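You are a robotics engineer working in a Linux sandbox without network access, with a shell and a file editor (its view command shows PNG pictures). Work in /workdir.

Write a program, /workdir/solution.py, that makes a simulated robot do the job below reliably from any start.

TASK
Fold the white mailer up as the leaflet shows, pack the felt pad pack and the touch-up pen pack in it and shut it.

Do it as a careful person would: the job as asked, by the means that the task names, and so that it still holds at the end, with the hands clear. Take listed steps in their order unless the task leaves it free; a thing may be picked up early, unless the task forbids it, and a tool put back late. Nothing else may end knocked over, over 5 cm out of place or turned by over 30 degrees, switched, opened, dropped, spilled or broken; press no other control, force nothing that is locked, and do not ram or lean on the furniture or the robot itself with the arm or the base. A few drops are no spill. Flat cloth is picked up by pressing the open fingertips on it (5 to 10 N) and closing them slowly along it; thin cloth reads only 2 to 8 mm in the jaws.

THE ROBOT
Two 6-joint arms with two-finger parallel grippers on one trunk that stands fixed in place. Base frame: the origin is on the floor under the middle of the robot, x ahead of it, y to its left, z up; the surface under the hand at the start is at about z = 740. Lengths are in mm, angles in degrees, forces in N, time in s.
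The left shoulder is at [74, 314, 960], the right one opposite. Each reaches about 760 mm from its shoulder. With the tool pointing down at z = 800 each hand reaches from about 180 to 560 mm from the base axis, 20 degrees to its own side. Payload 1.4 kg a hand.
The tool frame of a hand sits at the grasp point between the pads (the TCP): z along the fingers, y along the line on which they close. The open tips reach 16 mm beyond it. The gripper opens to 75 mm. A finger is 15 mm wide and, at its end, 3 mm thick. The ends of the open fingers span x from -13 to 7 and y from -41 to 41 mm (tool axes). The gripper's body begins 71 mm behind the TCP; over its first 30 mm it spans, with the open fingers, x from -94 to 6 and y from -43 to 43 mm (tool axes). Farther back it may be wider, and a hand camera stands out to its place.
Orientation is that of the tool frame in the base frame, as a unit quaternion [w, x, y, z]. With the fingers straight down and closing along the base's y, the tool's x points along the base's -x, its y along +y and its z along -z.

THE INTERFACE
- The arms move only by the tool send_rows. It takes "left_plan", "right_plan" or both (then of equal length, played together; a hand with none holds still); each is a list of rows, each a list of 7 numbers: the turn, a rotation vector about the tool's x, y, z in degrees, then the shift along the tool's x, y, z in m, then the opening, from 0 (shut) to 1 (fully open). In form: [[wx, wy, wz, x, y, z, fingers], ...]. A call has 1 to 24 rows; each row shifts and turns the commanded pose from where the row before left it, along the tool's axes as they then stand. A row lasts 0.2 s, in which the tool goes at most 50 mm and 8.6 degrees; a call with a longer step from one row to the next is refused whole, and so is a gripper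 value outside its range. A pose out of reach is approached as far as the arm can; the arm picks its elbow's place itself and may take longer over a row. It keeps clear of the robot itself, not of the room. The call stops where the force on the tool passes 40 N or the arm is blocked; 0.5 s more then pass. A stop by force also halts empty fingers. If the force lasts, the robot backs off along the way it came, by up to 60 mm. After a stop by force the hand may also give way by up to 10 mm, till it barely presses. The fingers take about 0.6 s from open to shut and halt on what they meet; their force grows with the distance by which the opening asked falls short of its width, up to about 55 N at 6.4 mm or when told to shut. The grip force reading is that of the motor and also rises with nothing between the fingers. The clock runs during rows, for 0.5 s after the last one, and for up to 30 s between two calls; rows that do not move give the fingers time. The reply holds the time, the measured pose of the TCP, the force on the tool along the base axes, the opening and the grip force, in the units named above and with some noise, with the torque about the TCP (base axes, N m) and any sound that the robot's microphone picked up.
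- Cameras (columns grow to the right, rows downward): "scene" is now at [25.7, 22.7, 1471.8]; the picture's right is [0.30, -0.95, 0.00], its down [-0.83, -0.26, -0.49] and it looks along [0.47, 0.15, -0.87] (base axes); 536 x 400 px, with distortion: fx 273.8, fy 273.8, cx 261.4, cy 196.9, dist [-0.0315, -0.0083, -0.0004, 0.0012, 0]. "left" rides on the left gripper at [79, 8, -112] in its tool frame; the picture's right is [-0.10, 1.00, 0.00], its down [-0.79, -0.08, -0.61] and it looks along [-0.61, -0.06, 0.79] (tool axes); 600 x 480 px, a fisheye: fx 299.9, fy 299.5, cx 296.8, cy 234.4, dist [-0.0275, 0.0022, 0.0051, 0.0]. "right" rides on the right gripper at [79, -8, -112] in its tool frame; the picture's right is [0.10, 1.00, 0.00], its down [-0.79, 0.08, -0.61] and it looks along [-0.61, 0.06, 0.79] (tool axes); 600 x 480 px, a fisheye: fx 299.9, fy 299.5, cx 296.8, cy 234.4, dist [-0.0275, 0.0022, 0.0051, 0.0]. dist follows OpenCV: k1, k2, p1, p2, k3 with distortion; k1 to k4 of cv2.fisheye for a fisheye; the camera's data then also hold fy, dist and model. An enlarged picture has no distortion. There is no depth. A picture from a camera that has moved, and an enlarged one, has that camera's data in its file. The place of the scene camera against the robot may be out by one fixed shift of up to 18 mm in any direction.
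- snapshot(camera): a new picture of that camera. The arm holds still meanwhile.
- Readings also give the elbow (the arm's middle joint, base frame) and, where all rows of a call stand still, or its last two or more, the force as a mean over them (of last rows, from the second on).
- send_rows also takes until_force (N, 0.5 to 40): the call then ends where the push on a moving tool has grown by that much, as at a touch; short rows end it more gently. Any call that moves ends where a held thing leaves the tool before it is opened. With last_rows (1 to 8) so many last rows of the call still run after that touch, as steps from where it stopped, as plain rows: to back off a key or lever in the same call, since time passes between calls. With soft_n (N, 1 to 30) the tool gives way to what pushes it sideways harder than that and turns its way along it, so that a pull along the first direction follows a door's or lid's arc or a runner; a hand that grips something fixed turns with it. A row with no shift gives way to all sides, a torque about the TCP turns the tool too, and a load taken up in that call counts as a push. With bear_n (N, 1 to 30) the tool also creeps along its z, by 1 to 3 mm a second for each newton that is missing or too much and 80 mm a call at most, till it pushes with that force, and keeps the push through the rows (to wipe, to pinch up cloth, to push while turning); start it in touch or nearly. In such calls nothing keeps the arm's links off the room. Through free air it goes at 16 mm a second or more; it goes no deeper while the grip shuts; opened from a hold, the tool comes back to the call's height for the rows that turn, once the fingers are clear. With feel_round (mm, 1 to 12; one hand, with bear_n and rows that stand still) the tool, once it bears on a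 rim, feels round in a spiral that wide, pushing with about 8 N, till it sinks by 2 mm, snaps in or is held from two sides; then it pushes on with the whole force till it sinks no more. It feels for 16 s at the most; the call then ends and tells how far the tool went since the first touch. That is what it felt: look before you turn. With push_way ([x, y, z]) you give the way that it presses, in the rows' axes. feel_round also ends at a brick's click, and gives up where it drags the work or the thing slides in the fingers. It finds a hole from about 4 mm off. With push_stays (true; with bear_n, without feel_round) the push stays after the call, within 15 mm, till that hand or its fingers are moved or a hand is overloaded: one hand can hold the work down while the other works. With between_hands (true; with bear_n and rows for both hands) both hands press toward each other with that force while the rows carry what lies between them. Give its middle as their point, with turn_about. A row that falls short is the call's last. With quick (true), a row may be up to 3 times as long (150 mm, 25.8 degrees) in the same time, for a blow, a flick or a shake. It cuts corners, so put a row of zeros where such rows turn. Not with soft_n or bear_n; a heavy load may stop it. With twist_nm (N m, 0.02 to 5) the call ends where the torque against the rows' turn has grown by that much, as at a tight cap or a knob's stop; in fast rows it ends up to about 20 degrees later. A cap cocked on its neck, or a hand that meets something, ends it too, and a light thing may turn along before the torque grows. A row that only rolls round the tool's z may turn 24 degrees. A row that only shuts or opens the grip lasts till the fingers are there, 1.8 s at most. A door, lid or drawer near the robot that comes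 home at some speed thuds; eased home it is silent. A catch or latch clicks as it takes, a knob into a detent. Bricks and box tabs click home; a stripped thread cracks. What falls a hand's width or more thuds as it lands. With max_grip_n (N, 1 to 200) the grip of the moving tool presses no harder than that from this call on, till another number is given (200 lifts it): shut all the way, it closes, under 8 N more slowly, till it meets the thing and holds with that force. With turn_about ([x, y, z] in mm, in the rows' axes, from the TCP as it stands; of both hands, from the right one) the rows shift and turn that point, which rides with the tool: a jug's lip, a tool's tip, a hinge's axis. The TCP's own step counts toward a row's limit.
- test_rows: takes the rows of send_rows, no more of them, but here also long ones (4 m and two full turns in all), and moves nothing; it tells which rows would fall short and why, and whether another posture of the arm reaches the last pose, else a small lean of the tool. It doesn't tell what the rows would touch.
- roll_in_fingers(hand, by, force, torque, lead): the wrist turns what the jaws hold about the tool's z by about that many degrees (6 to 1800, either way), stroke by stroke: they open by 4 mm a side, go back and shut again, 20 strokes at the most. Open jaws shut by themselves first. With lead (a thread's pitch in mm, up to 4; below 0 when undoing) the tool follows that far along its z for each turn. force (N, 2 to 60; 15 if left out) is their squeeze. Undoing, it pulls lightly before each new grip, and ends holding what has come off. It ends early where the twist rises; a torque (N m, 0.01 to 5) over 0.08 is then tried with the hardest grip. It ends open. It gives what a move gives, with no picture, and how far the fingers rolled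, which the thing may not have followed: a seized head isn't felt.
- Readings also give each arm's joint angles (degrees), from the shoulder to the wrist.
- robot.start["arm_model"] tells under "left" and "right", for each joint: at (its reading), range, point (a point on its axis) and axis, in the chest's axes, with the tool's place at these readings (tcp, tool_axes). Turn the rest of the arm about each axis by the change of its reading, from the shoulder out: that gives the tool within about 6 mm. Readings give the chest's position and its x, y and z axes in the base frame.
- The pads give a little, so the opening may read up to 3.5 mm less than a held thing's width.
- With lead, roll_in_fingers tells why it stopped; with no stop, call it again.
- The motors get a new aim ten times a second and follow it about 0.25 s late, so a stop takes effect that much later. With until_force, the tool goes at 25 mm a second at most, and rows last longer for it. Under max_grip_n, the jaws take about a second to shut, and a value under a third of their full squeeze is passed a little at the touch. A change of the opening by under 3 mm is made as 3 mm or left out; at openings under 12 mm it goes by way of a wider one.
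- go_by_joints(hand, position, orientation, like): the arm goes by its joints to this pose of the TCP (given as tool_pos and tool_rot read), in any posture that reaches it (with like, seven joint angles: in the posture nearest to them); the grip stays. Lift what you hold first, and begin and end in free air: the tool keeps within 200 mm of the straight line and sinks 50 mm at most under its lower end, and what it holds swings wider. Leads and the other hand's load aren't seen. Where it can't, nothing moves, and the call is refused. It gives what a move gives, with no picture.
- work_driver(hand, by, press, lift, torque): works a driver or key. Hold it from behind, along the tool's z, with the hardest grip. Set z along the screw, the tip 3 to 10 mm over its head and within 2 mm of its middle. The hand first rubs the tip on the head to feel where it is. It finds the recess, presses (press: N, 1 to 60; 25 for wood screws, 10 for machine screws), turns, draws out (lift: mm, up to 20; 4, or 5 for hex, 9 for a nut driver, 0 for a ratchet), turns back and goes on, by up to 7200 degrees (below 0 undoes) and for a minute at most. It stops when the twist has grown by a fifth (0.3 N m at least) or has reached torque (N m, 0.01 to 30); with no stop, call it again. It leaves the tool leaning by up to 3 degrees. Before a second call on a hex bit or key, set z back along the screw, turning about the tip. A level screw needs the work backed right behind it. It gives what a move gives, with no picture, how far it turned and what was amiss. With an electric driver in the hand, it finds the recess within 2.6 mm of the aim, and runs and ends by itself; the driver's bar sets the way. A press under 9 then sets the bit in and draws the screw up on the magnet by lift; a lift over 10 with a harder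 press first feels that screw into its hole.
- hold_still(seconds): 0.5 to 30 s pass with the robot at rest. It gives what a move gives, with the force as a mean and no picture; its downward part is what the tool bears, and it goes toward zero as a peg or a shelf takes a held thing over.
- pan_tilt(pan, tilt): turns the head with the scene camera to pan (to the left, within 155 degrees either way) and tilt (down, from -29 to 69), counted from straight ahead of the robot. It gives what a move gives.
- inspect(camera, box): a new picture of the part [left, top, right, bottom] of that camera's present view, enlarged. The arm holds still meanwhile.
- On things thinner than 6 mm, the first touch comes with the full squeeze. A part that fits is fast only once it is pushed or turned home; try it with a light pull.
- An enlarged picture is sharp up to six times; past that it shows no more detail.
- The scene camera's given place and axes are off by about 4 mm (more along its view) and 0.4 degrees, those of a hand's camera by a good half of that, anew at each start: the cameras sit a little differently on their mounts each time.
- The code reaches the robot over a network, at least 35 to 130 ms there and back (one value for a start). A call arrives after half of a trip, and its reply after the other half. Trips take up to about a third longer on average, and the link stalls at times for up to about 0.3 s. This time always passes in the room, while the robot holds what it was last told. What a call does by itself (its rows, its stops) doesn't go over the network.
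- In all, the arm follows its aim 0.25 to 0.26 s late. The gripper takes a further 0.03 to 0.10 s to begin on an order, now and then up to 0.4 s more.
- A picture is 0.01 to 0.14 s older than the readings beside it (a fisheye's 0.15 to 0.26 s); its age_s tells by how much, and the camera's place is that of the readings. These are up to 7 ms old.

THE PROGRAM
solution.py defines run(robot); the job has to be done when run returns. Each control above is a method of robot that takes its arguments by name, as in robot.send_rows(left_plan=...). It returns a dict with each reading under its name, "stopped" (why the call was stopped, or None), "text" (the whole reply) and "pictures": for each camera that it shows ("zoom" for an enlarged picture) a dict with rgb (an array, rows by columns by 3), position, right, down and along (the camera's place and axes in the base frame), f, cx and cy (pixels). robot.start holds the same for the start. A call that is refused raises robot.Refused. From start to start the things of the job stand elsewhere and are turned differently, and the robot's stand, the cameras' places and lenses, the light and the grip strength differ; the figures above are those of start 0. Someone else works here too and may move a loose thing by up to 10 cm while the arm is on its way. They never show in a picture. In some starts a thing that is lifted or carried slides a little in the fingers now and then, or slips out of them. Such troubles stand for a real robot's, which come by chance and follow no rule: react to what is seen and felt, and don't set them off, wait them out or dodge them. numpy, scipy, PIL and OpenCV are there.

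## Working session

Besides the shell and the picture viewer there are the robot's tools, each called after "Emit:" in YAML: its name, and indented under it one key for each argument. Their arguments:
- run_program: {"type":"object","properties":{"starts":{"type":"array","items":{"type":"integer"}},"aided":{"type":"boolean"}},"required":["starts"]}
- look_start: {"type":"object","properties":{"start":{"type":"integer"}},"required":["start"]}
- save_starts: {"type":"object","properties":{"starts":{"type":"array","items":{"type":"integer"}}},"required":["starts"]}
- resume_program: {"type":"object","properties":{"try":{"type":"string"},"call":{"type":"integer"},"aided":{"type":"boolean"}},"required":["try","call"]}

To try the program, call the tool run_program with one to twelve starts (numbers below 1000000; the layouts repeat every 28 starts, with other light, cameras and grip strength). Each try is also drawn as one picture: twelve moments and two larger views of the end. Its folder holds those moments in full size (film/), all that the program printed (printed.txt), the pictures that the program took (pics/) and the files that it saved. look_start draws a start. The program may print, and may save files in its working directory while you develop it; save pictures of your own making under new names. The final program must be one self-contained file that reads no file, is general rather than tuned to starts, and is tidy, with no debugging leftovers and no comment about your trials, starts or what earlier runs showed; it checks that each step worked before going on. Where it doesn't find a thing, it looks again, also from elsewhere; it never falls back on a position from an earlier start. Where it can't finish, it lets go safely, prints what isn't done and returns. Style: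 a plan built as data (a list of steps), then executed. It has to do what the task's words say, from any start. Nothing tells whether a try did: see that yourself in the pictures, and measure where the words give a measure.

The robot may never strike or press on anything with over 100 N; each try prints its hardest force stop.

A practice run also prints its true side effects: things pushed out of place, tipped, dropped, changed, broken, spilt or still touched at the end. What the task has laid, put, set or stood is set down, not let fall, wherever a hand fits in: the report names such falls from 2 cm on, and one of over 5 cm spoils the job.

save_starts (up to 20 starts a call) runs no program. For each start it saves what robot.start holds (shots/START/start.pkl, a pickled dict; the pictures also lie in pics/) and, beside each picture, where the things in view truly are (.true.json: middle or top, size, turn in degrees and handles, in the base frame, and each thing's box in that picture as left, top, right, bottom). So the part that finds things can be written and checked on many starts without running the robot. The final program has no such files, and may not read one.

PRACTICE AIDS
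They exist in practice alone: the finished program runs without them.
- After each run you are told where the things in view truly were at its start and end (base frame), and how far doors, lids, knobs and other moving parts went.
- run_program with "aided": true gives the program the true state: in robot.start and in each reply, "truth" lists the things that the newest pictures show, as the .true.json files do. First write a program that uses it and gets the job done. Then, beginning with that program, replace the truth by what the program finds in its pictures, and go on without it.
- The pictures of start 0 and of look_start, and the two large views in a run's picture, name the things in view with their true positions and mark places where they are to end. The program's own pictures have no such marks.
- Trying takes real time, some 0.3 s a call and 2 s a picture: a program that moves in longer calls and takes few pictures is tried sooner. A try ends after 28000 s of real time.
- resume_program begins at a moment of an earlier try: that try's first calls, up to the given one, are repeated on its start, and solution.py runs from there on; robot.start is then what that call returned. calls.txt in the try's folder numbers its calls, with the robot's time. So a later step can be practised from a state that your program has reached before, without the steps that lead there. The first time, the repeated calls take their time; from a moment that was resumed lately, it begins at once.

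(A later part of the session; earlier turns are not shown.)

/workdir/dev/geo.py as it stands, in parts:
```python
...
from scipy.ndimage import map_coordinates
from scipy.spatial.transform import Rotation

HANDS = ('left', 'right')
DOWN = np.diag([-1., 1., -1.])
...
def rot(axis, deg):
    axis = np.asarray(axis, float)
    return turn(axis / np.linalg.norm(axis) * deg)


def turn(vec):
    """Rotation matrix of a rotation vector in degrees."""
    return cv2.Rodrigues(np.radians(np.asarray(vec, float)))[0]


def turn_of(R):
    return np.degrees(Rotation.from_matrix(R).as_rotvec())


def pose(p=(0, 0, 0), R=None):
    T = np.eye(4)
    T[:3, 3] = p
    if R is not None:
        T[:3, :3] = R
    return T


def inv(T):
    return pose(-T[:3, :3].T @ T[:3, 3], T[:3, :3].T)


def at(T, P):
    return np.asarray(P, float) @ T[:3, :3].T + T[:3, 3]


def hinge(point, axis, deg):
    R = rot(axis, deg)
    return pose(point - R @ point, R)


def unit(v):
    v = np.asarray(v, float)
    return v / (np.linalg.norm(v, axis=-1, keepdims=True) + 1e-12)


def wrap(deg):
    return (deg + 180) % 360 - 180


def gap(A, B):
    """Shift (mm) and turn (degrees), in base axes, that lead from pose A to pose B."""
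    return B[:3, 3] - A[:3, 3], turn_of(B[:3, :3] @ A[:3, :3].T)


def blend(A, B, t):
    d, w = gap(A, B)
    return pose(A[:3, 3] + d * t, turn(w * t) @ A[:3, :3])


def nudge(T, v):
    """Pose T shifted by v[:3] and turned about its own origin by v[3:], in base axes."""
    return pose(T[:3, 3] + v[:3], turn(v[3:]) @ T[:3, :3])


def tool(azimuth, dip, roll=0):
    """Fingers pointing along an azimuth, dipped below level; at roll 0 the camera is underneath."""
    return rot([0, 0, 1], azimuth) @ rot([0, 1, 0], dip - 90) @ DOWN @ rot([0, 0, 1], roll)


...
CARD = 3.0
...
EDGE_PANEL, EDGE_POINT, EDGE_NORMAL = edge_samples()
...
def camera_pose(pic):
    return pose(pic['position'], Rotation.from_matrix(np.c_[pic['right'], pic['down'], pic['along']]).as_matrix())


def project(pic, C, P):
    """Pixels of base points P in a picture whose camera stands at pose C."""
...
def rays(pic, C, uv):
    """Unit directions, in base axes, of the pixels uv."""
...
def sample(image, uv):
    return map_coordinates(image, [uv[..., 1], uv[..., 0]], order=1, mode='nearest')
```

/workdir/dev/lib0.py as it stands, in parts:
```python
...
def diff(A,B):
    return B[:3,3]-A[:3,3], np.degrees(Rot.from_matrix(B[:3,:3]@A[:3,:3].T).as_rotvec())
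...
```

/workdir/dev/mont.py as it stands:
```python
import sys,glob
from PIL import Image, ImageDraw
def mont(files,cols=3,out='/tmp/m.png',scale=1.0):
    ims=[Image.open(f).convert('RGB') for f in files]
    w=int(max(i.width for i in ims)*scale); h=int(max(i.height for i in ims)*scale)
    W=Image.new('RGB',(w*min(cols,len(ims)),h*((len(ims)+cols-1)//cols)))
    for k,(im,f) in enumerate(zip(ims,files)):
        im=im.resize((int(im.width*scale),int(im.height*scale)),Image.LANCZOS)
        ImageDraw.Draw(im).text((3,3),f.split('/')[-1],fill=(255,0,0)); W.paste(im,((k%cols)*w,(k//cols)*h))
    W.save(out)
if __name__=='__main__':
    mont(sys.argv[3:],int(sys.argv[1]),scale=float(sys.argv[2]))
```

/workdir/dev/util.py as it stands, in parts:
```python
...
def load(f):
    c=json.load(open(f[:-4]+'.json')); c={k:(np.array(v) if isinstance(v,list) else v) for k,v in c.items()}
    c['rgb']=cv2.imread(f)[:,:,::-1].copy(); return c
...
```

```bash
cd /workdir/dev; cat > cal2.py <<'EOF'
from geo import *
import pickle,sys
from scipy.optimize import least_squares
np.set_printoptions(precision=2,suppress=True,linewidth=170)
J=[0,1,3,4,5,6]
def fk(m,q):
    T=pose([0,0,960]); ax=[];pt=[];Ts=[]
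    for j,a in zip(J,q):
        ax.append(T[:3,:3]@m['axis'][j]); pt.append(at(T,m['point'][j]))
        T=T@hinge(np.array(m['point'][j]),m['axis'][j],a-m['at'][j]); Ts.append(T)
    return T@pose(m['tcp'],Rotation.from_matrix(np.array(m['tool_axes']).T).as_matrix()),np.array(ax),np.array(pt)
def torque(m,q):
    T,ax,pt=fk(m,q)
    ms=[(1,1.2,(pt[1]+pt[2])/2),(2,.9,(pt[2]+pt[3])/2),(3,.45,(pt[3]+pt[4])/2),(4,.4,pt[5]),(5,.7,at(T,[-44,0,-85]))]
    return np.array([sum(np.cross(c-pt[j],[0,0,-9.81*w])@ax[j] for k,w,c in ms if k>=j) for j in range(6)])/1000
if __name__=='__main__':
 for run in ['005_start6','005_start12']:
  am,out=pickle.load(open(f'/tmp/{run}.pkl','rb'))
  for h in HANDS:
    m=am[h]; D=[(np.array(o[1][h+'_joint angles'])[J],o[2],o[3]) for o in out if o[0]==h and o[5]>.9]
    e=np.array([np.r_[gap(fk(m,q)[0],M)] for q,M,Tt in D]); print(run,h,'fk-vs-read',e.mean(0),e.std(0))
    tq=np.array([torque(m,q) for q,_,_ in D]); 
    for mode in range(4):
        def res(x):
            r=[]
            for (q,M,Tt),t in zip(D,tq):
                dq=x[:6].copy()
                if mode in(1,3): dq[1:]+=x[12:17]*t[1:]
                if mode>=2: dq[1:]+=x[17:22]*np.tanh(t[1:]/.1)
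                P=fk(m,q+dq)[0]@inv(fk(m,q)[0])@M@nudge(np.eye(4),x[6:12]); d,w=gap(P,Tt); r+=[*d,*(w*3)]
            return np.r_[r,x[:6]/10,x[6:9]/5,x[9:12]/.7,x[12:]/5]
        r=least_squares(res,np.zeros(22)); e=r.fun[:len(D)*6].reshape(-1,6)/[1,1,1,3,3,3]
        print(mode,'rms',e.std(0),'off',r.x[:6],'he',r.x[6:12],'\n      comp',r.x[12:17],'back',r.x[17:])
 print(tq.std(0),tq.mean(0))
EOF
python3 cal1.py 005_start12 >/dev/null; python3 cal2.py
```

```text
005_start6 left fk-vs-read [ 0.06 -0.14  0.06 -0.04  0.01 -0.01] [0.19 0.22 0.33 0.05 0.06 0.04]
0 rms [2.63 2.63 4.12 0.74 0.75 0.24] off [ 0.43 -2.8   3.82 -4.53 -1.11 -3.49] he [ 0.08 -0.3   2.06  0.21  0.11  0.03] 
      comp [0. 0. 0. 0. 0.] back [0. 0. 0. 0. 0.]
1 rms [2.48 2.4  3.85 0.68 0.61 0.28] off [ 0.33 -2.58 -1.58 -4.63 -1.06 -3.57] he [-1.44 -1.22  3.5   0.28 -0.13  0.02] 
      comp [-0.05  1.1   0.66  1.5  -0.04] back [0. 0. 0. 0. 0.]
2 rms [2.54 2.45 4.1  0.72 0.71 0.25] off [ 0.41 -2.38  3.02 -8.8  -1.2  -3.53] he [ 0.16 -0.05  3.35  0.1   0.11  0.02] 
      comp [ 0. -0. -0. -0. -0.] back [-0.6   0.75  4.67  0.22 -0.23]
3 rms [2.46 2.4  3.83 0.67 0.61 0.28] off [ 0.34 -2.06 -1.06 -5.66 -1.11 -3.56] he [-1.3  -1.16  3.45  0.27 -0.11  0.02] 
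      comp [-0.05  1.05  0.54  3.95 -0.04] back [-0.52 -0.27  1.13 -0.57 -0.43]
005_start6 right fk-vs-read [ 0.08  0.    0.01  0.01 -0.    0.02] [0.22 0.3  0.29 0.05 0.06 0.06]
0 rms [0.92 1.12 0.8  0.29 0.24 0.32] off [-1.43  0.44 -0.02  0.99 -2.45 -0.23] he [-1.87  0.41  5.32  0.01 -0.22  0.  ] 
      comp [0. 0. 0. 0. 0.] back [0. 0. 0. 0. 0.]
1 rms [0.58 1.23 0.77 0.26 0.2  0.29] off [-1.45  0.11 -0.54  0.74 -2.36 -0.23] he [-1.93  0.9   6.74 -0.13 -0.24 -0.  ] 
      comp [0.   0.12 0.54 1.01 0.03] back [0. 0. 0. 0. 0.]
2 rms [0.87 1.15 0.82 0.22 0.25 0.29] off [-1.46  0.17  0.09  0.49 -2.45 -0.25] he [-2.04  0.42  6.38  0.04 -0.23  0.  ] 
      comp [ 0. -0. -0.  0.  0.] back [0.04 0.02 0.59 0.27 0.25]
3 rms [0.57 1.17 0.77 0.24 0.22 0.29] off [-1.45  0.05 -0.4   2.77 -2.31 -0.22] he [-1.93  0.72  6.78 -0.08 -0.23 -0.  ] 
      comp [ 0.01  0.12  0.6  -0.31  0.02] back [ 0.01 -0.1  -2.09  0.37  0.24]
005_start12 left fk-vs-read [-0.01  0.05 -0.05 -0.    0.01  0.01] [0.23 0.25 0.22 0.05 0.06 0.08]
0 rms [0.67 1.29 0.59 0.32 0.27 0.26] off [ 0.81 -0.1   0.24 -0.97  1.2  -2.18] he [-4.19  2.62 -1.49 -0.32 -0.1  -0.04] 
      comp [0. 0. 0. 0. 0.] back [0. 0. 0. 0. 0.]
1 rms [0.79 1.2  0.47 0.26 0.27 0.26] off [ 0.77 -0.73 -0.21 -0.9   1.17 -2.2 ] he [-4.51  2.41  0.08 -0.31 -0.18 -0.03] 
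      comp [ 0.04  0.09  0.46  0.81 -0.  ] back [0. 0. 0. 0. 0.]
2 rms [0.78 1.24 0.62 0.3  0.26 0.26] off [ 0.81 -0.11  0.18 -1.66  1.18 -2.18] he [-4.19  2.66 -1.29 -0.33 -0.1  -0.03] 
      comp [-0.  0. -0. -0. -0.] back [-0.03  0.05  0.75  0.05 -0.05]
3 rms [0.78 1.22 0.48 0.26 0.26 0.27] off [ 0.78 -0.58 -0.18 -0.84  1.16 -2.2 ] he [-4.49  2.4   0.07 -0.3  -0.17 -0.03] 
      comp [ 0.04  0.09  0.46  1.66 -0.  ] back [-0.14 -0.04 -0.07 -0.22 -0.02]
005_start12 right fk-vs-read [ 0.02 -0.07  0.07 -0.03 -0.    0.  ] [0.27 0.19 0.27 0.07 0.05 0.06]
0 rms [1.87 2.61 1.76 0.51 0.46 0.48] off [-1.82  1.93 -2.7   6.   -1.01 -1.34] he [-1.47  0.73  3.9  -0.31  0.4  -0.01] 
      comp [0. 0. 0. 0. 0.] back [0. 0. 0. 0. 0.]
1 rms [1.32 2.48 1.38 0.53 0.39 0.45] off [-1.81  2.32 -3.05  5.36 -0.65 -1.26] he [-1.23  1.84  6.04 -0.71  0.37 -0.04] 
      comp [-0.08  0.05  1.4   1.19 -0.  ] back [0. 0. 0. 0. 0.]
2 rms [1.77 2.72 1.68 0.43 0.48 0.45] off [-1.83  1.38 -2.14  0.06 -0.89 -1.35] he [-1.69  1.01  5.1  -0.37  0.33 -0.  ] 
      comp [ 0.  0.  0.  0. -0.] back [ 0.35 -0.54  6.21  0.28  0.01]
3 rms [1.34 2.41 1.39 0.53 0.41 0.45] off [-1.8   1.85 -2.44  7.03 -0.61 -1.26] he [-1.34  1.73  6.09 -0.68  0.35 -0.04] 
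      comp [-0.08  0.05  1.45  0.06 -0.  ] back [ 0.46 -0.61 -1.7   0.31 -0.03]
[0.   1.41 0.44 0.26 0.19 0.  ] [ 0.    8.95  5.01  0.8  -0.03 -0.  ]
```

```bash
cd /workdir/dev; cat > cal3.py <<'EOF'
from cal2 import *
for run in ['005_start6','005_start12']:
  am,out=pickle.load(open(f'/tmp/{run}.pkl','rb'))
  for h in HANDS:
    m=am[h]; D=[(np.array(o[1][h+'_joint angles'])[J],o[2],o[3]) for o in out if o[0]==h]
    Q=np.array([d[0] for d in D]); dirs=np.sign(np.diff(Q,axis=0,prepend=Q[:1]))
    tq=np.array([torque(m,q) for q,_,_ in D]); Qr=np.radians(Q-Q.mean(0))
    feats={'none':[], 'dir':[dirs],'lin':[Qr],'lin+tq':[Qr,tq],'quad':[Qr,Qr**2],'s2':[np.sin(2*Qr),np.cos(2*Qr)],'s3':[np.sin(3*Qr),np.cos(3*Qr)],'s4':[np.sin(4*Qr),np.cos(4*Qr)],'quad+tq':[Qr,Qr**2,tq],'quad+tq+dir':[Qr,Qr**2,tq,dirs],'cub+tq':[Qr,Qr**2,Qr**3,tq]}
    A0=[];b=[];Js=[]
    for q,M,Tt in D:
        T,ax,pt=fk(m,q); Jm=np.r_[np.cross(ax,T[:3,3]-pt).T*np.pi/180,ax.T*3]; Js.append(Jm)
        H=np.zeros((6,6)); H[:3,:3]=T[:3,:3]; H[3:,3:]=T[:3,:3]*3
        d,w=gap(M,Tt); b.append(np.r_[d,w*3]); A0.append(np.c_[Jm,H,np.eye(6)*[1,1,1,0,0,0]])
    b=np.ravel(b); print(run,h)
    for k,F in feats.items():
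        A=np.vstack([np.hstack([A0[i]]+[Js[i]*f[i] for f in F]) for i in range(len(D))])
        pr=np.r_[[.1]*6,[.2]*3,[1.4]*3,[.3]*6,[.2]*(6*len(F))]
        x=np.linalg.solve(A.T@A+np.diag(pr**2),A.T@b); e=(A@x-b).reshape(-1,6)/[1,1,1,3,3,3]
        print('  %-12s'%k,e.std(0), x if k in('quad+tq+dir',) else '')
EOF
python3 cal3.py
```

```text
005_start6 left
  none         [2.9  2.09 4.13 0.66 0.77 0.28] 
  dir          [2.75 1.85 3.47 0.63 0.69 0.2 ] 
  lin          [2.14 1.12 3.69 0.56 0.63 0.26] 
  lin+tq       [1.72 1.1  2.44 0.51 0.51 0.26] 
  quad         [1.45 0.96 2.54 0.54 0.45 0.26] 
  s2           [1.37 1.07 2.4  0.55 0.44 0.26] 
  s3           [1.46 1.17 2.41 0.59 0.53 0.29] 
  s4           [1.56 1.37 2.51 0.59 0.62 0.32] 
  quad+tq      [1.37 0.93 2.23 0.53 0.46 0.26] 
  quad+tq+dir  [1.18 1.01 1.53 0.43 0.43 0.21] [ -0.16 -14.09   7.34  -2.64  -1.11  -4.14  -0.71  -0.22   0.02   0.01   0.24   0.02  -5.22  -2.55  -7.32   0.     0.     0.     0.58 -10.63  -3.26  -4.21   0.17  -0.02
  -3.69  -0.85   0.53  -1.55  -0.24  -0.02   0.     1.14  -0.88  -0.67   0.01   0.01  -0.13   0.49   0.26   0.12  -0.28  -0.22]
  cub+tq       [1.06 0.92 2.15 0.51 0.47 0.25] 
005_start6 right
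  none         [0.82 0.99 0.8  0.23 0.25 0.32] 
  dir          [0.6  0.73 0.77 0.19 0.17 0.23] 
  lin          [0.59 0.93 0.8  0.22 0.16 0.25] 
  lin+tq       [0.48 0.98 0.76 0.21 0.16 0.25] 
  quad         [0.55 0.79 0.74 0.2  0.15 0.25] 
  s2           [0.56 0.8  0.72 0.2  0.16 0.26] 
  s3           [0.57 0.81 0.7  0.21 0.17 0.28] 
  s4           [0.59 0.83 0.68 0.22 0.19 0.3 ] 
  quad+tq      [0.43 0.83 0.69 0.19 0.15 0.26] 
  quad+tq+dir  [0.34 0.68 0.56 0.14 0.12 0.19] [-0.95  0.37 -1.45  1.12 -2.22  0.21 -1.63  1.07  4.84  0.04 -0.27 -0.02  3.84 -1.93 -1.13  0.    0.    0.    0.01  0.53  0.01 -0.81 -0.43 -0.14 -1.12  0.88 -0.07  0.52
 -1.03 -0.01  0.   -0.06  0.41 -0.35  0.43  0.02 -0.1  -0.1  -0.12 -0.09 -0.19 -0.23]
  cub+tq       [0.41 0.79 0.7  0.19 0.14 0.26] 
005_start12 left
  none         [0.61 1.05 0.52 0.26 0.26 0.28] 
  dir          [0.51 0.62 0.49 0.18 0.17 0.18] 
  lin          [0.49 0.68 0.46 0.17 0.22 0.23] 
  lin+tq       [0.49 0.7  0.36 0.18 0.22 0.23] 
  quad         [0.51 0.68 0.44 0.17 0.22 0.22] 
  s2           [0.44 0.72 0.42 0.18 0.23 0.22] 
  s3           [0.41 0.77 0.46 0.19 0.23 0.22] 
  s4           [0.46 0.78 0.52 0.2  0.23 0.22] 
  quad+tq      [0.5  0.68 0.36 0.17 0.22 0.22] 
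  quad+tq+dir  [0.42 0.47 0.33 0.15 0.18 0.16] [ 0.15 -1.21  0.22 -0.83  1.13 -2.82 -4.59  1.68 -1.27 -0.2  -0.21 -0.01 -2.57 -3.56  1.4   0.    0.    0.   -0.48 -1.83 -0.73 -1.03  0.39 -0.01 -0.11 -0.42  0.27 -0.26
  0.04 -0.04  0.    0.16  0.   -0.36  1.11 -0.01 -0.13 -0.09 -0.05 -0.04 -0.16 -0.2 ]
  cub+tq       [0.5  0.68 0.36 0.17 0.21 0.21] 
005_start12 right
  none         [1.19 1.33 0.86 0.33 0.37 0.45] 
  dir          [1.05 1.22 0.85 0.29 0.21 0.29] 
  lin          [1.07 1.2  0.91 0.28 0.22 0.38] 
  lin+tq       [0.87 1.23 0.85 0.29 0.21 0.39] 
  quad         [0.97 1.07 0.78 0.26 0.2  0.37] 
  s2           [0.94 1.07 0.77 0.26 0.21 0.38] 
  s3           [0.94 1.06 0.75 0.27 0.23 0.42] 
  s4           [0.95 1.07 0.76 0.3  0.26 0.45] 
  quad+tq      [0.73 1.04 0.72 0.26 0.19 0.38] 
  quad+tq+dir  [0.65 0.96 0.54 0.23 0.17 0.24] [-0.42  1.38 -4.96  6.19 -0.43 -0.08 -0.33  2.24  0.99 -0.24 -0.04 -0.04 13.69 -3.57 -0.92  0.    0.    0.   -1.09  0.73  0.52 -0.89  0.32 -0.2  -2.94 -1.02  1.19 -0.29
 -2.03 -0.03  0.   -0.05  0.73 -0.32  3.01 -0.   -0.08 -0.11 -0.06 -0.14 -0.17 -0.34]
  cub+tq       [0.7  1.06 0.71 0.26 0.2  0.38] 
```

```bash
cd /workdir/dev; cat > tips.py <<'EOF'
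from geo import *
import pickle
from scipy.optimize import least_squares
np.set_printoptions(precision=2,suppress=True,linewidth=170)
def tip_pixel(pic,uv):
    g=pic['rgb'].astype('f4').max(2)
    s=np.arange(-16,16.01,.25); X,Y=np.meshgrid(s,s); patch=sample(g,np.stack([X+uv[0],Y+uv[1]],-1))
    lo,hi=np.percentile(patch,6),np.percentile(patch,65)
    m=(patch<(lo+hi)/2).astype('u1'); n,lab=cv2.connectedComponents(m); k=np.bincount(lab[-1][lab[-1]>0],minlength=2).argmax()
    m=lab==k; top=Y[m].min(); near=m&(Y<top+3)
    return np.array([X[near].mean(),Y[near].mean()])+uv,hi-lo,near.sum()/16
crops=[]
res={h:[] for h in HANDS}
for i in range(14):
    s=pickle.load(open(f'../shots/{i}/start.pkl','rb'))
    for h in HANDS:
        pic=s['pictures'][h]; q=s[h+'_tool_rot']; M=pose(s[h+'_tool_pos'],Rotation.from_quat([*q[1:],q[0]]).as_matrix())
        X=inv(M)@camera_pose(pic); uv0=project(pic,X,[[6,-39,16],[6,39,16]])
        o=[tip_pixel(pic,u) for u in uv0]; d=rays(pic,X,[a[0] for a in o])
        r=least_squares(lambda x:np.r_[np.cross(unit([x[0],x[1]-39,x[2]]-X[:3,3]),d[0]),np.cross(unit([x[0],x[1]+39,x[2]]-X[:3,3]),d[1])]*150,[6,0,16])
        res[h].append(r.x); 
        if i<5: print(i,h,X[:3,3],r.x,abs(r.fun).max().round(2),[round(a[1]) for a in o],[round(a[2]) for a in o])
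        if i<4:
            for u in uv0: crops.append(cv2.resize(pic['rgb'][int(u[1])-16:int(u[1])+24,int(u[0])-16:int(u[0])+16],None,fx=5,fy=5,interpolation=cv2.INTER_CUBIC))
for h in HANDS: print(h,np.mean(res[h],0),np.median(res[h],0),np.std(res[h],0))
cv2.imwrite('/tmp/m.png',np.vstack([np.hstack(crops[:8]),np.hstack(crops[8:])])[:,:,::-1])
EOF
python3 tips.py
```

```text
0 left [  79.6     7.31 -111.89] [ 7.58  0.19 13.97] 0.01 [129, 117] [15, 16]
0 right [  79.41   -6.46 -112.59] [14.77 -2.83  7.21] 3.36 [98, 110] [25, 17]
1 left [  79.19    8.03 -111.47] [13.11  1.96  4.62] 2.21 [114, 83] [17, 33]
1 right [  80.68   -8.68 -113.12] [ 8.67 -2.23 10.16] 0.19 [118, 164] [15, 18]
2 left [  79.81    7.78 -111.47] [ 5.53 -0.46 13.9 ] 0.08 [152, 123] [15, 27]
2 right [  78.73   -7.91 -112.65] [ 4.78 -2.1  10.94] 0.22 [108, 171] [16, 18]
3 left [  79.51    7.19 -111.73] [ 6.97 -2.98 14.41] 0.1 [183, 137] [16, 16]
3 right [  79.49   -6.76 -112.8 ] [ 5.97 -0.05 12.05] 0.01 [114, 175] [16, 18]
4 left [  79.79    7.29 -111.53] [ 5.45  1.44 15.98] 0.21 [181, 99] [17, 17]
4 right [  78.58   -7.16 -112.9 ] [ 7.71 -0.92  9.28] 0.15 [106, 161] [17, 16]
left [ 6.92 -0.18 13.54] [ 6.08 -0.16 13.94] [2.39 1.63 2.8 ]
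right [ 6.78 -0.86 11.56] [ 5.8  -0.61 11.25] [2.71 1.24 2.43]
```

View /tmp/m.png

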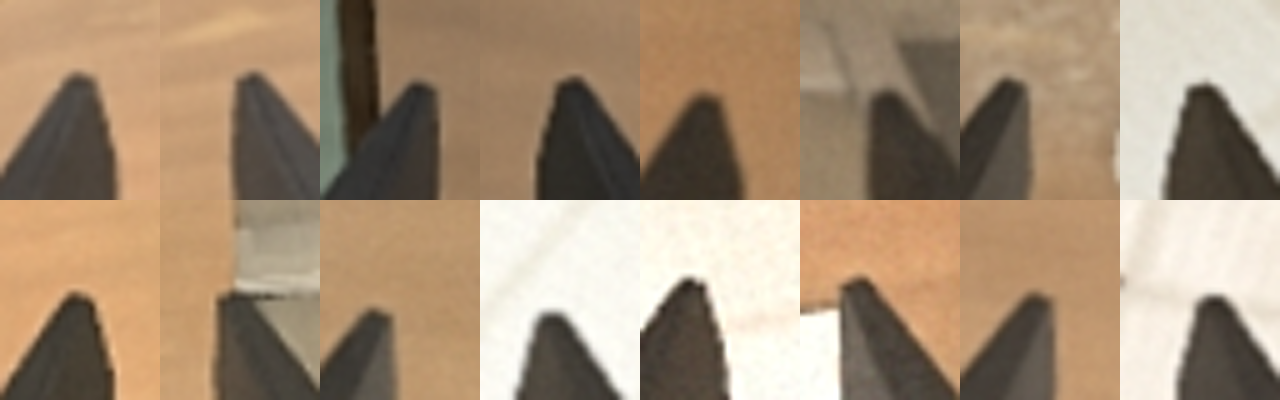

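```bash
cd /workdir/dev; cat > arm.py <<'EOF'


# ---------------------------------------------------------------- the arms
JOINTS = [0, 1, 3, 4, 5, 6]
TIP = 16.0
OPENING = 75.0


class Trouble(Exception):
    """A step did not work."""


class Arm:
    """One arm: its joints, what was last commanded, and how its true pose differs from its readings."""
    # Joint offsets, sag per N m, and the shift of the arm's foot: expected values and spreads.
    USUAL = np.array([0, 0, 0, 0, 0, 0, .08, .5, 1, 0, 0, 0])
    SPREAD = np.array([1.5, 2.5, 3, 4, 3, 3, .1, .3, .7, 9, 9, 7])

    def __init__(self, name, start):
        model = start['arm_model'][name]
        self.name, self.side = name, 1 if name == 'left' else -1
        self.chest = pose(start['chest position'])
        self.zero, self.range, self.points, self.axes = (
            np.array(model[key], float)[JOINTS] for key in ('at', 'range', 'point', 'axis'))
        self.axes = unit(self.axes)
        self.home = pose(model['tcp'], Rotation.from_matrix(np.array(model['tool_axes']).T).as_matrix())
        self.errors = self.USUAL.copy()
        self.sightings = []
        self.read(start)
        self.mount = inv(self.reading) @ camera_pose(start['pictures'][name])
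        self.command, self.command_q = self.reading, self.q
        self.grip = self.width

    def read(self, reply):
        w, *xyz = reply[self.name + '_tool_rot']
        self.reading = pose(reply[self.name + '_tool_pos'], Rotation.from_quat([*xyz, w]).as_matrix())
        self.q = np.array(reply[self.name + '_joint angles'], float)[JOINTS]
        self.width = reply[self.name + '_gripper_width']
        self.force = np.array(reply[self.name + '_force'])

    def chain(self, q):
        """Tool pose, and each joint's axis and point, at the joint angles q."""
        T, axes, points = self.chest, [], []
        for angle, point, axis in zip(q - self.zero, self.points, self.axes):
            axes.append(T[:3, :3] @ axis)
            points.append(at(T, point))
            T = T @ hinge(point, axis, angle)
        return T @ self.home, np.array(axes), np.array(points)

    def true_chain(self, q, errors=None):
        errors = self.errors if errors is None else errors
        T, axes, points = self.chain(q)
        centres = np.r_[(points[1:4] + points[2:5]) / 2, points[5:], [at(T, [-44, 0, -85])]]
        weights = np.array([11.8, 8.8, 4.4, 3.9, 6.9])
        q = q + errors[:6]
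        for j in (1, 2, 3):
            lever = weights[j - 1:] @ (centres[j - 1:] - points[j]) / 1000
            q[j] += errors[5 + j] * (lever[0] * axes[j, 1] - lever[1] * axes[j, 0])
        T, axes, points = self.chain(q)
        return pose(errors[9:]) @ T, axes, points + errors[9:]

    def truly(self, q, reading, errors=None):
        return self.true_chain(q, errors)[0] @ inv(self.chain(q)[0]) @ reading

    @property
    def now(self):
        return self.truly(self.q, self.reading)

    @property
    def goal(self):
        return self.truly(self.command_q, self.command)

    def solve(self, T, q, chain=None):
        """Joint readings near q that put the tool truly at T, and how far (mm) they miss it."""
        q = q.copy()
        for _ in range(25):
            here, axes, points = (chain or self.true_chain)(q)
            d, w = gap(here, T)
            miss = np.r_[d, w * 2]
            if np.linalg.norm(miss) < .03:
                break
            J = np.r_[np.radians(np.cross(axes, here[:3, 3] - points)).T, axes.T * 2]
            step = np.linalg.solve(J.T @ J + .02 * np.eye(6), J.T @ miss)
            q = np.clip(q + step * min(1, 20 / np.abs(step).max()), self.range[:, 0] + 1, self.range[:, 1] - 1)
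        return q, np.linalg.norm(miss)

    def learn(self, camera, weight=1.0):
        """Take in where the hand's camera truly stood at the present readings."""
        self.sightings.append((self.q, self.reading, camera @ inv(self.mount), weight))

        def misfit(x):
            rows = [(x - self.USUAL) / self.SPREAD]
            for q, reading, seen, w in self.sightings:
                d, t = gap(self.truly(q, reading, x), seen)
                rows.append(np.r_[d / .9, t / .3] * w)
            return np.concatenate(rows)
        self.errors = least_squares(misfit, self.errors, x_scale=self.SPREAD, loss='soft_l1', f_scale=2,
                                    max_nfev=6).x


class Rig:
    """Both arms, moved along waypoints given as true poses."""

    def __init__(self, robot):
        self.robot = robot
        self.arms = {name: Arm(name, robot.start) for name in HANDS}
        self.left, self.right = self.arms['left'], self.arms['right']
        self.reply = robot.start

    def call(self, control, **arguments):
        self.reply = getattr(self.robot, control)(**arguments)
        if 'left_tool_pos' in self.reply:
            for arm in self.arms.values():
                arm.read(self.reply)
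        return self.reply

    def move(self, paths, speed=20.0, spin=6.0, rest=0, **options):
        """paths: for each moving arm a list of waypoints, each a pose, an opening in mm, both, or None."""
        state = {arm: (arm.goal, arm.grip) for arm in paths}
        track = {arm: [] for arm in paths}
        for k in range(max(map(len, paths.values()))):
            ends, n = {}, 1
            for arm, path in paths.items():
                T, grip = state[arm]
                item = path[k] if k < len(path) else None
                for part in item if isinstance(item, tuple) else (item,):
                    if isinstance(part, np.ndarray):
                        T = part
                    elif part is not None:
                        grip = part
                ends[arm] = T, grip
                d, w = gap(state[arm][0], T)
                n = max(n, np.linalg.norm(d) / speed, np.linalg.norm(w) / spin, abs(grip - state[arm][1]) / 25)
            n = int(np.ceil(n - 1e-3))
            for arm in paths:
                (A, a), (B, b) = state[arm], ends[arm]
                track[arm] += [(blend(A, B, i / n), a + (b - a) * i / n) for i in range(1, n + 1)]
            state = ends
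        plans = {}
        for arm, steps in track.items():
            q, plans[arm] = arm.command_q, []
            for T, grip in steps + steps[-1:] * rest:
                q, miss = arm.solve(T, q)
                if miss > 4:
                    raise Trouble(f'the {arm.name} arm does not reach {T[:3, 3].round()} (joints {q.round()})')
                plans[arm].append((q, grip))
        return self.play(plans, **options)

    def play(self, plans, **options):
        """Send lists of (joint readings, opening), one row each. Tells why it stopped, if it did."""
        for first in range(0, max(map(len, plans.values())), 24):
            rows = {}
            for arm, plan in plans.items():
                rows[arm.name + '_plan'] = []
                for arm.command_q, arm.grip in plan[first:first + 24]:
                    T = arm.chain(arm.command_q)[0]
                    step, arm.command = inv(arm.command) @ T, T
                    row = [*turn_of(step[:3, :3]), *step[:3, 3] / 1000, np.clip(arm.grip / OPENING, 0, 1)]
                    rows[arm.name + '_plan'].append([float(v) for v in row])
            stopped = self.call('send_rows', **rows, **options)['stopped']
            if stopped:
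                for arm in plans:
                    arm.command, arm.command_q = arm.reading, arm.q
                return stopped
        return None
EOF
cat > flat.py <<'EOF'


def fit_flat(pic, place, spread, reaches=(40, 25, 14, 8, 4, 3, 3)):
    """Fit the flat blank's outline. place(x) gives the camera's and the blank's pose."""
    blue = cv2.GaussianBlur(pic['rgb'][:, :, 2].astype('f4'), (0, 0), .7)
    dark = cv2.dilate(cv2.erode((pic['rgb'].max(2) < 85).astype('u1'), np.ones((7, 7))), np.ones((15, 15)))
    dark = dark.astype('f4')
    P, x = EDGE_POINT + [0, 0, CARD / 2], np.zeros(len(spread))
    for reach in reaches:
        C, T = place(x)
        uv = project(pic, C, at(T, P))
        n = unit(project(pic, C, at(T, P + np.cross([0, 0, 1], EDGE_NORMAL))) - uv)[:, ::-1] * [1, -1]
        n *= np.sign(((project(pic, C, at(T, P + EDGE_NORMAL)) - uv) * n).sum(1))[:, None]
        s = np.arange(-reach - 1, reach + 1.1, .5)
        profile = sample(blue, uv[:, None] + n[:, None] * s[:, None])
        drop, s = (profile[:, :-4] - profile[:, 4:]) * (profile[:, :-4] > 110), s[2:-2]
        k = np.clip(np.argmax(drop * np.exp(-.5 * (s / reach) ** 2), 1), 1, len(s) - 2)
        a, b, c = (drop[np.arange(len(k)), k + i] for i in (-1, 0, 1))
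        found = uv + n * (s[k] + .5 * np.clip(.5 * (a - c) / (a - 2 * b + c - 1e-6), -1, 1))[:, None]
        ok = (b > 20) & (uv > 4).all(1) & (uv < np.array(blue.shape[::-1]) - 4).all(1)
        ok &= (sample(dark, found) < .1) & (sample(dark, uv) < .1)

        def misfit(x):
            C, T = place(x)
            return np.r_[((project(pic, C, at(T, P[ok])) - found[ok]) * n[ok]).sum(1), x / spread * .3]
        fit = least_squares(misfit, x, loss='cauchy', f_scale=max(.4, reach / 6), max_nfev=8)
        x = fit.x
    good = (np.abs(fit.fun[:ok.sum()]) < 1).sum()
    return *place(x), good, good / max(ok.sum(), 1)


def finger_tips(pic, mount):
    """Pixels of the two open fingertips in a hand camera's picture, or None where they do not stand out."""
    found = []
    s = np.arange(-16, 16.01, .25)
    X, Y = np.meshgrid(s, s)
    for uv in project(pic, mount, TIP_MARKS):
        patch = sample(pic['rgb'].max(2).astype('f4'), np.stack([X, Y], -1) + uv)
        low, high = np.percentile(patch, (6, 65))
        labels = cv2.connectedComponents((patch < (low + high) / 2).astype('u1'))[1]
        finger = labels == np.bincount(labels[-1][labels[-1] > 0], minlength=2).argmax()
        end = finger & (Y < Y[finger].min() + 3)
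        if high - low < 60 or not 12 < end.sum() / 16 < 22:
            return None
        found.append(uv + [X[end].mean(), Y[end].mean()])
    return np.array(found)


TIP_MARKS = np.array([[5.2, -39.4, 14.3], [5.2, 39.4, 14.3]])


def fit_mount(pics, mount):
    """The hand camera's pose in the tool frame, from where it sees the fingertips."""
    tips = [t for t in (finger_tips(pic, mount) for pic in pics) if t is not None]
    if not tips:
        return mount
    tips, spread = np.median(tips, 0), np.array([2, 2, 2, .25, .25, .25])
    fit = least_squares(lambda x: np.r_[(project(pics[0], nudge(mount, x), TIP_MARKS) - tips).ravel() / .3,
                                        x / spread], np.zeros(6))
    return nudge(mount, fit.x)
EOF
sed -i 's/^from scipy.spatial/from scipy.optimize import least_squares\nfrom scipy.spatial/' geo.py
cat > dbg.py <<'EOF'


import pickle, time
np.set_printoptions(precision=1, suppress=True, linewidth=170)
def truth(r):
    return {t['name'].replace('white mailer ',''):t for t in r.get('truth',[])}
def true_box(r):
    th=truth(r); m=th['white mailer']
    nm={'front wall':(0,-51.5),'back wall':(0,51.5),'left outer wall':(-93,0),'right outer wall':(93,0)}
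    A=[(v,th[k]['pivot'][:2]) for k,v in nm.items() if k in th]+[((0,0),m['centre'][:2])]
    x=least_squares(lambda x:np.r_[np.ravel([at(pose([x[0],x[1],0],rot([0,0,1],x[2])),[*a,0])[:2]-b for a,b in A]),x[2]-m['yaw']],[*m['centre'][:2],m['yaw']]).x
    return pose([*x[:2],741.4],rot([0,0,1],x[2]))
def zoom(rig,P,half):
    cam=rig.scene; u,v=project(cam,camera_pose(cam),np.array(P,float))
    return rig.call('inspect',camera='scene',box=[int(max(0,u-half)),int(max(0,v-half*.74)),int(min(536,u+half)),int(min(400,v+half*.74))])['pictures']['zoom']
def angles(r):
    th=truth(r); m=th.get('white mailer',{})
    return f"{m.get('centre')} yaw {m.get('yaw')} tilt {m.get('tilt')} "+' '.join(f"{''.join(w[0] for w in k.split())}={t['now']:.0f}" for k,t in sorted(th.items()) if 'now' in t)
def show(rig,tag='',arms=None):
    for a in arms or rig.arms.values():
        d,w=gap(a.goal,a.now); print(tag,a.name[0],'tip',at(a.now,[0,0,TIP]),'err',d,w,'F',a.force,'w',a.width)
def calibrate(rig,B):
    L,R=rig.left,rig.right
    rig.move({a:[pose([250,a.side*420,950],DOWN)] for a in(L,R)},speed=45,spin=8)
    rig.call('pan_tilt',pan=0,tilt=60); rig.scene=rig.call('snapshot',camera='scene')['pictures']['scene']
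    c=B[:3,3]; pics={L:[],R:[]}
    for k,(dx,dy,dz,az,dip,roll) in enumerate([(-70,130,130,50,80,0),(-20,110,90,85,55,0),(-30,100,80,80,50,70),(-70,110,80,20,55,0),(-50,110,80,50,55,-60)]):
        rig.move({a:[pose(c+[dx,a.side*dy,dz],tool(-a.side*az,dip,a.side*roll))] for a in(L,R)},speed=40,spin=8,rest=2)
        for a in(L,R):
            pic=rig.call('snapshot',camera=a.name)['pictures'][a.name]; pics[a].append(pic)
            if k==0: a.mount=fit_mount([pic],a.mount)
            N=a.now; C,_,n,fr=fit_flat(pic,lambda x:(nudge(N,x)@a.mount,B),np.array([8,8,8,4,4,4.]),*([(8,4,3,3)] if k>1 else []))
            if fr>.8: a.learn(C)
            print('cal',a.name[0],n,round(fr,2),*gap(N,C@inv(a.mount)))
EOF
cat > e3.py <<'EOF'
def tip(P,R,o=(0,0,TIP)): return pose(np.array(P)-R@np.array(o,float),R)
def run(robot):
    rig=Rig(robot); L,R=rig.left,rig.right; B=true_box(robot.start); t0=time.time()
    calibrate(rig,B); print(time.time()-t0)
    Rb=B[:3,:3]; yaw=np.degrees(np.arctan2(Rb[1,1],Rb[0,1]))
    def look(tag):
        zoom(rig,at(B,[-60,0,20]),70); print(tag,angles(rig.reply))
    # right holds the floor
    RR=tool(yaw+70,60,0)
    rig.move({R:[(tip(at(B,[40,0,30]),RR,(6,0,16)),0)],L:[tip(at(B,[-225,0,60]),tool(yaw-90,40,90),(0,39,16))]},rest=2)
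    for z in (8,5,3,1,-1,-3,-5,-8):
        rig.move({R:[tip(at(B,[40,0,z+1.5]),RR,(6,0,16))]},rest=2); show(rig,f'z{z}',[R])
    RL=tool(yaw-90,40,90); print(RL)
    o=(0,40.5*np.sign(-RL[2,1]),16)
    rig.move({L:[tip(at(B,[-225,0,20]),RL,o)]},rest=2)
    for z in (6,3,1,-1,-3):
        rig.move({L:[tip(at(B,[-225,20,z-1.4]),RL,o)]},rest=2); show(rig,f'z{z}',[L])
    look('down')
    rig.move({L:[tip(at(B,[-208,20,-2.4]),RL,o)]},speed=3,rest=2); show(rig,'push',[L]); look('push')
    for a in (5,10,20,30,45):
        r=113; rig.move({L:[tip(at(B,[-93-r*np.cos(np.radians(a)),20,r*np.sin(np.radians(a))]),RL,o)]},speed=3,rest=2); show(rig,f'a{a}',[L]); look(f'a{a}')
    rig.move({L:[tip(at(B,[-240,20,90]),RL,o)]},speed=8,rest=2); look('off')
    rig.call('hold_still',seconds=5); print(angles(rig.reply)); look('off5')
EOF
cat > mk.sh <<'EOF'
#!/bin/bash
cd /workdir/dev; cat geo.py arm.py flat.py dbg.py "$@" > ../solution.py; python3 -m py_compile ../solution.py
EOF
chmod +x mk.sh; ./mk.sh e3.py
```

```text
(no output)
```

Emit:
run_program:
  starts: [6]
  aided: true

```text
start 6: the program crashed; ended at 9 s after 9 calls; force stops 0; side effects: none; picture: runs/006_start6/film.png
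truly, at the start (base frame, mm): white mailer middle [450.0, -18.0, 741.0], turned -83.0 degrees; felt pad pack middle [523.0, -311.0, 748.0], turned -80.0 degrees; white mailer inside top [454.0, -18.0, 743.0], turned -83.0 degrees; touch-up pen pack middle [541.0, 303.0, 748.0], turned -81.0 degrees; white mailer right front ear middle [385.0, -139.0, 741.0], turned to -0.0 degrees (shut 90.0, open 0.0); white mailer front wall middle [370.0, -28.0, 741.0], turned to 0.0 degrees (shut 90.0, open 0.0); white mailer right outer wall middle [464.0, -140.0, 741.0], turned to -0.0 degrees (shut 90.0, open 0.0); white mailer right wall top middle [468.0, -172.0, 741.0], turned to -0.0 degrees (shut 90.0, open 0.0); white mailer right inner wall middle [472.0, -203.0, 741.0], turned to -0.0 degrees (shut 90.0, open 0.0); white mailer left front ear middle [359.0, 84.0, 741.0], turned to -0.0 degrees (shut 90.0, open 0.0); white mailer right back ear middle [542.0, -121.0, 741.0], turned to 0.0 degrees (shut 90.0, open 0.0); white mailer back wall middle [530.0, -9.0, 741.0], turned to -0.0 degrees (shut 90.0, open 0.0); white mailer left outer wall middle [436.0, 103.0, 741.0], turned to -0.0 degrees (shut 90.0, open 0.0); white mailer left wall top middle [432.0, 135.0, 741.0], turned to -0.0 degrees (shut 90.0, open 0.0); white mailer left back ear middle [516.0, 102.0, 741.0], turned to 0.0 degrees (shut 90.0, open 0.0); white mailer right lid wing middle [621.0, -102.0, 741.0], turned to 0.0 degrees (shut 90.0, open 0.0)
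truly, at the end (base frame, mm): white mailer middle [450.0, -18.0, 741.0], turned -83.0 degrees; felt pad pack middle [523.0, -311.0, 748.0], turned -80.0 degrees; white mailer inside top [454.0, -18.0, 743.0], turned -83.0 degrees; touch-up pen pack middle [541.0, 303.0, 748.0], turned -81.0 degrees; white mailer left outer wall middle [436.0, 103.0, 741.0], turned to -0.0 degrees (shut 90.0, open 0.0); white mailer right outer wall middle [464.0, -140.0, 741.0], turned to -0.0 degrees (shut 90.0, open 0.0); white mailer left wall top middle [432.0, 135.0, 741.0], turned to -0.0 degrees (shut 90.0, open 0.0); white mailer right front ear middle [385.0, -139.0, 741.0], turned to -0.0 degrees (shut 90.0, open 0.0); white mailer right wall top middle [468.0, -172.0, 741.0], turned to -0.0 degrees (shut 90.0, open 0.0); white mailer left inner wall middle [429.0, 167.0, 741.0], turned to -0.0 degrees (shut 90.0, open 0.0); white mailer left front ear middle [359.0, 84.0, 741.0], turned to -0.0 degrees (shut 90.0, open 0.0); white mailer right inner wall middle [472.0, -203.0, 741.0], turned to -0.0 degrees (shut 90.0, open 0.0); white mailer left back ear middle [516.0, 102.0, 741.0], turned to 0.0 degrees (shut 90.0, open 0.0); white mailer right back ear middle [542.0, -121.0, 741.0], turned to 0.0 degrees (shut 90.0, open 0.0); white mailer front wall middle [370.0, -28.0, 741.0], turned to 0.0 degrees (shut 90.0, open 0.0); white mailer back wall middle [530.0, -9.0, 741.0], turned to -0.0 degrees (shut 90.0, open 0.0)
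truly, parts that move: white mailer right front ear turns from 90 (shut) to 0 (open) degrees: -0 at the start, -0 to -0 on the way, -0 at the end; white mailer front wall turns from 90 (shut) to 0 (open) degrees: 0 at the start, 0 to 0 on the way, 0 at the end; white mailer right outer wall turns from 90 (shut) to 0 (open) degrees: -0 at the start, -0 to -0 on the way, -0 at the end; white mailer right wall top turns from 90 (shut) to 0 (open) degrees: -0 at the start, -0 to -0 on the way, -0 at the end; white mailer right inner wall turns from 90 (shut) to 0 (open) degrees: -0 at the start, -0 to -0 on the way, -0 at the end; white mailer left front ear turns from 90 (shut) to 0 (open) degrees: -0 at the start, -0 to -0 on the way, -0 at the end; white mailer right back ear turns from 90 (shut) to 0 (open) degrees: 0 at the start, 0 to 0 on the way, 0 at the end; white mailer back wall turns from 90 (shut) to 0 (open) degrees: -0 at the start, -0 to -0 on the way, -0 at the end
cal l 406 0.97 [ 14.  -15.1  16.3] [-3.8 -5.7 -3.7]
cal r 388 0.94 [13.9  6.1 11.5] [ 3.1 -1.4 -0.8]
cal l 454 0.98 [-0.1  2.6  1.2] [-0.5 -2.7 -1.2]
cal r 410 0.95 [-0.2 -0.5  0.2] [-0.   0.1  0.1]
Traceback (most recent call last):
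  File "solution.py", line 459, in run
    calibrate(rig,B); print(time.time()-t0)
    ~~~~~~~~~^^^^^^^
  File "solution.py", line 449, in calibrate
    rig.move({a:[pose(c+[dx,a.side*dy,dz],tool(-a.side*az,dip,a.side*roll))] for a in(L,R)},speed=40,spin=8,rest=2)
    ~~~~~~~~^^^^^^^^^^^^^^^^^^^^^^^^^^^^^^^^^^^^^^^^^^^^^^^^^^^^^^^^^^^^^^^^^^^^^^^^^^^^^^^^^^^^^^^^^^^^^^^^^^^^^^^
  File "solution.py", line 341, in move
    raise Trouble(f'the {arm.name} arm does not reach {T[:3, 3].round()} (joints {q.round()})')
<run_path>.Trouble: the right arm does not reach [ 420. -118.  821.] (joints [  19.   20.  129.    8.   58. -117.])
```

```bash
cd /workdir/dev; cat > fake.py <<'EOF'
import pickle,sys,importlib.util,numpy as np
def load():
    sp=importlib.util.spec_from_file_location('sol','/workdir/solution.py'); S=importlib.util.module_from_spec(sp); sp.loader.exec_module(S); return S
class Fake:
    class Refused(Exception): pass
    def __init__(s,S,n):
        import json
        s.S=S; s.start=pickle.load(open(f'/workdir/shots/{n}/start.pkl','rb'))
        s.start['truth']=json.load(open(f'/workdir/shots/{n}/pics/000_scene.true.json'))['things']
        s.arms={h:S.Arm(h,s.start) for h in S.HANDS}; s.r=dict(s.start); s.log=[]
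    def send_rows(s,**kw):
        S=s.S; r=dict(s.r)
        n=max(len(kw.get(h+'_plan',[])) for h in S.HANDS)
        for i in range(n):
            for h,a in s.arms.items():
                if h+'_plan' not in kw: continue
                row=np.array(kw[h+'_plan'][i]); assert np.linalg.norm(row[:3])<=8.6 and np.linalg.norm(row[3:6])<=.05,row
                a.command=a.command@S.pose(row[3:6]*1000,S.turn(row[:3])); a.q,miss=a.solve(a.command,a.q,a.chain); a.width=row[6]*75
            s.log.append({h:(a.true_chain(a.q)[0],a.q.copy(),a.width) for h,a in s.arms.items()})
        for h,a in s.arms.items():
            x,y,z,w=S.Rotation.from_matrix(a.command[:3,:3]).as_quat()
            r[h+'_tool_pos']=list(a.command[:3,3]); r[h+'_tool_rot']=[w,x,y,z]; r[h+'_joint angles']=list(np.insert(a.q,2,0)); r[h+'_gripper_width']=a.width
        r['time']+=n*.2+.5; s.r=r; return r
    def inspect(s,**kw): return {**s.r,'pictures':{'zoom':s.start['pictures']['scene']}}
    def __getattr__(s,k): return lambda **kw: s.r
if __name__=='__main__':
    S=load(); F=Fake(S,int(sys.argv[1]))
    def cal(rig,B):
        rig.scene=F.start['pictures']['scene']; rig.move({a:[S.pose(B[:3,3]+[-50,a.side*110,80],S.tool(-a.side*50,55,0))] for a in rig.arms.values()})
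    S.calibrate=cal; S.show=lambda *a,**k:None; S.angles=lambda r:''
    if len(sys.argv)<3: S.print=lambda *a,**k:None
    S.run(F); print('dry ok',F.r['time'])
EOF
cat > reach.py <<'EOF'
from fake import *
S=load(); F=Fake(S,6); a=F.arms['left']
def ok(P,R):
    T=S.pose(np.array(P)-R@[0,0,16],R); best=(1e9,None)
    for q0 in ([35,30,90,40,90,0],[20,30,90,40,60,80],[40,30,90,40,110,-80]):
        q,m=a.solve(T,np.array(q0,float))
        if m<best[0]: best=(m,q)
        if m<1: break
    return best
for P in ([300,0,745],[380,0,745],[460,0,745],[380,100,745],[380,-100,745],[550,0,745]):
    print('tip at',P,' feasible roll range; columns az',list(range(60,-181,-30)))
    for dip in (90,70,50,30):
        s=''
        for az in range(60,-181,-30):
            g=[r for r in range(-180,180,15) if ok(P,S.tool(az,dip,r))[0]<1]
            if g:
                gs=set(g); lo=[r for r in g if S.wrap(r-15) not in gs]; hi=[r for r in g if S.wrap(r+15) not in gs]
                s+=('|'.join(f'{l}:{h}' for l,h in zip(lo,hi))).center(16)
            else: s+='-'.center(16)
        print(dip,s)
EOF
time python3 reach.py
```

```text
tip at [300, 0, 745]  feasible roll range; columns az [60, 30, 0, -30, -60, -90, -120, -150, -180]
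90      0:-135         -30:-165        -60:165         -90:135         -120:105        -150:75         -180:45          150:15         120:-15     
70      0:-120         -30:-150        -60:-180        -90:135         -120:105        -165:75          165:45          135:0          105:-15     
50     15:-105         -15:-150        -60:-180        -90:135         -120:105        -165:75          165:30          120:0      -30:-30|105:120 
30        -             0:-120         -60:-180        -75:135         -105:60         -150:75          150:15     -30:-30|105:165        -        
tip at [380, 0, 745]  feasible roll range; columns az [60, 30, 0, -30, -60, -90, -120, -150, -180]
90     -15:-135        -45:-165        -75:165         -105:135        -135:105        -165:75          165:45          135:15         105:-15     
70      0:-135         -30:-165        -75:165         -105:135        -135:90         -165:60          165:30          135:0      -75:-30|105:150 
50 -180:-120|15:60     -30:-150        -60:165         -105:135        -135:90         -165:60          150:15     -30:-15|120:165        -        
30        -            -15:-150        -75:165         -105:120        -135:105        -165:60          135:15            -               -        
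tip at [460, 0, 745]  feasible roll range; columns az [60, 30, 0, -30, -60, -90, -120, -150, -180]
90 -15:-150|135:60 -45:-180|105:30   -75:0|75:150  -105:-30|45:120  -135:-60|15:90 -165:-90|-15:60 -45:-120|165:30  -75:-150|135:0 -105:-180|105:-30
70 -180:-135|-15:30    -45:-180        -75:150         -105:120        -135:90         -165:60     -60:-120|150:30  -15:0|120:135         -        
50  -135:-135|0:0      -30:-165        -75:150         -105:120        -135:90         -180:60     -45:-150|150:15        -               -        
30        -            -30:-165        -75:150         -105:120        -135:90         -165:60      -15:0|135:165         -               -        
tip at [380, 100, 745]  feasible roll range; columns az [60, 30, 0, -30, -60, -90, -120, -150, -180]
90     -30:-150        -60:-180        -90:150         -120:120        -150:90         -180:60          150:30          120:0           90:-30     
70     -15:-135        -45:-180        -75:150         -120:120        -150:90         -180:45          150:15         120:-15          90:-45     
50      0:-135         -45:-165        -75:150         -120:120        -150:90          165:45          135:0      -105:-150|105:-30       -        
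30     15:-120         -30:-165        -90:150          -60:75         -150:90          165:45         120:-15            -               -        
tip at [380, -100, 745]  feasible roll range; columns az [60, 30, 0, -30, -60, -90, -120, -150, -180]
90  -180:-135|0:45 -30:-165|150:15 -60:-15|120:165  -90:-45|90:135 -120:-75|60:105 -150:-105|30:75  -180:-135|0:45 -30:-165|150:15 -60:-15|120:165 
70  -120:-120|0:0  -30:-150|150:30     -60:165         -90:135         -120:105        -150:75          165:45      -15:15|135:165        -        
50        -        -15:-150|165:30     -60:165         -90:135         -120:105        -150:75          165:30            -               -        
30        -         -165:-135|0:15     -60:165         -90:135         -120:105        -150:75          165:30            -               -        
tip at [550, 0, 745]  feasible roll range; columns az [60, 30, 0, -30, -60, -90, -120, -150, -180]
90        -               -               -               -               -               -               -               -               -        
70        -        -45:-180|165:-30  -75:0|75:150      -120:120     -150:-60|0:90  -180:-165|30:45        -               -               -        
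50        -        -45:-180|135:15     -75:150         -105:120        -135:90     -180:-120|-30:45       -               -               -        
30        -            -45:-180        -90:135         -105:120        -135:90         -180:60            -               -               -        
real	1m16.801s
user	1m16.445s
sys	0m0.070s
```

```bash
cd /workdir/dev; sed -i 's/tool(-a.side\*az,dip,a.side\*roll)/tool(-a.side*az,dip,-a.side*roll)/' dbg.py; sed -i 's/tool(yaw-90,40,90)/tool(yaw-90,40,-90)/g' e3.py; ./mk.sh e3.py; python3 fake.py 6
```

```text
dry ok 40.10000000000001
```

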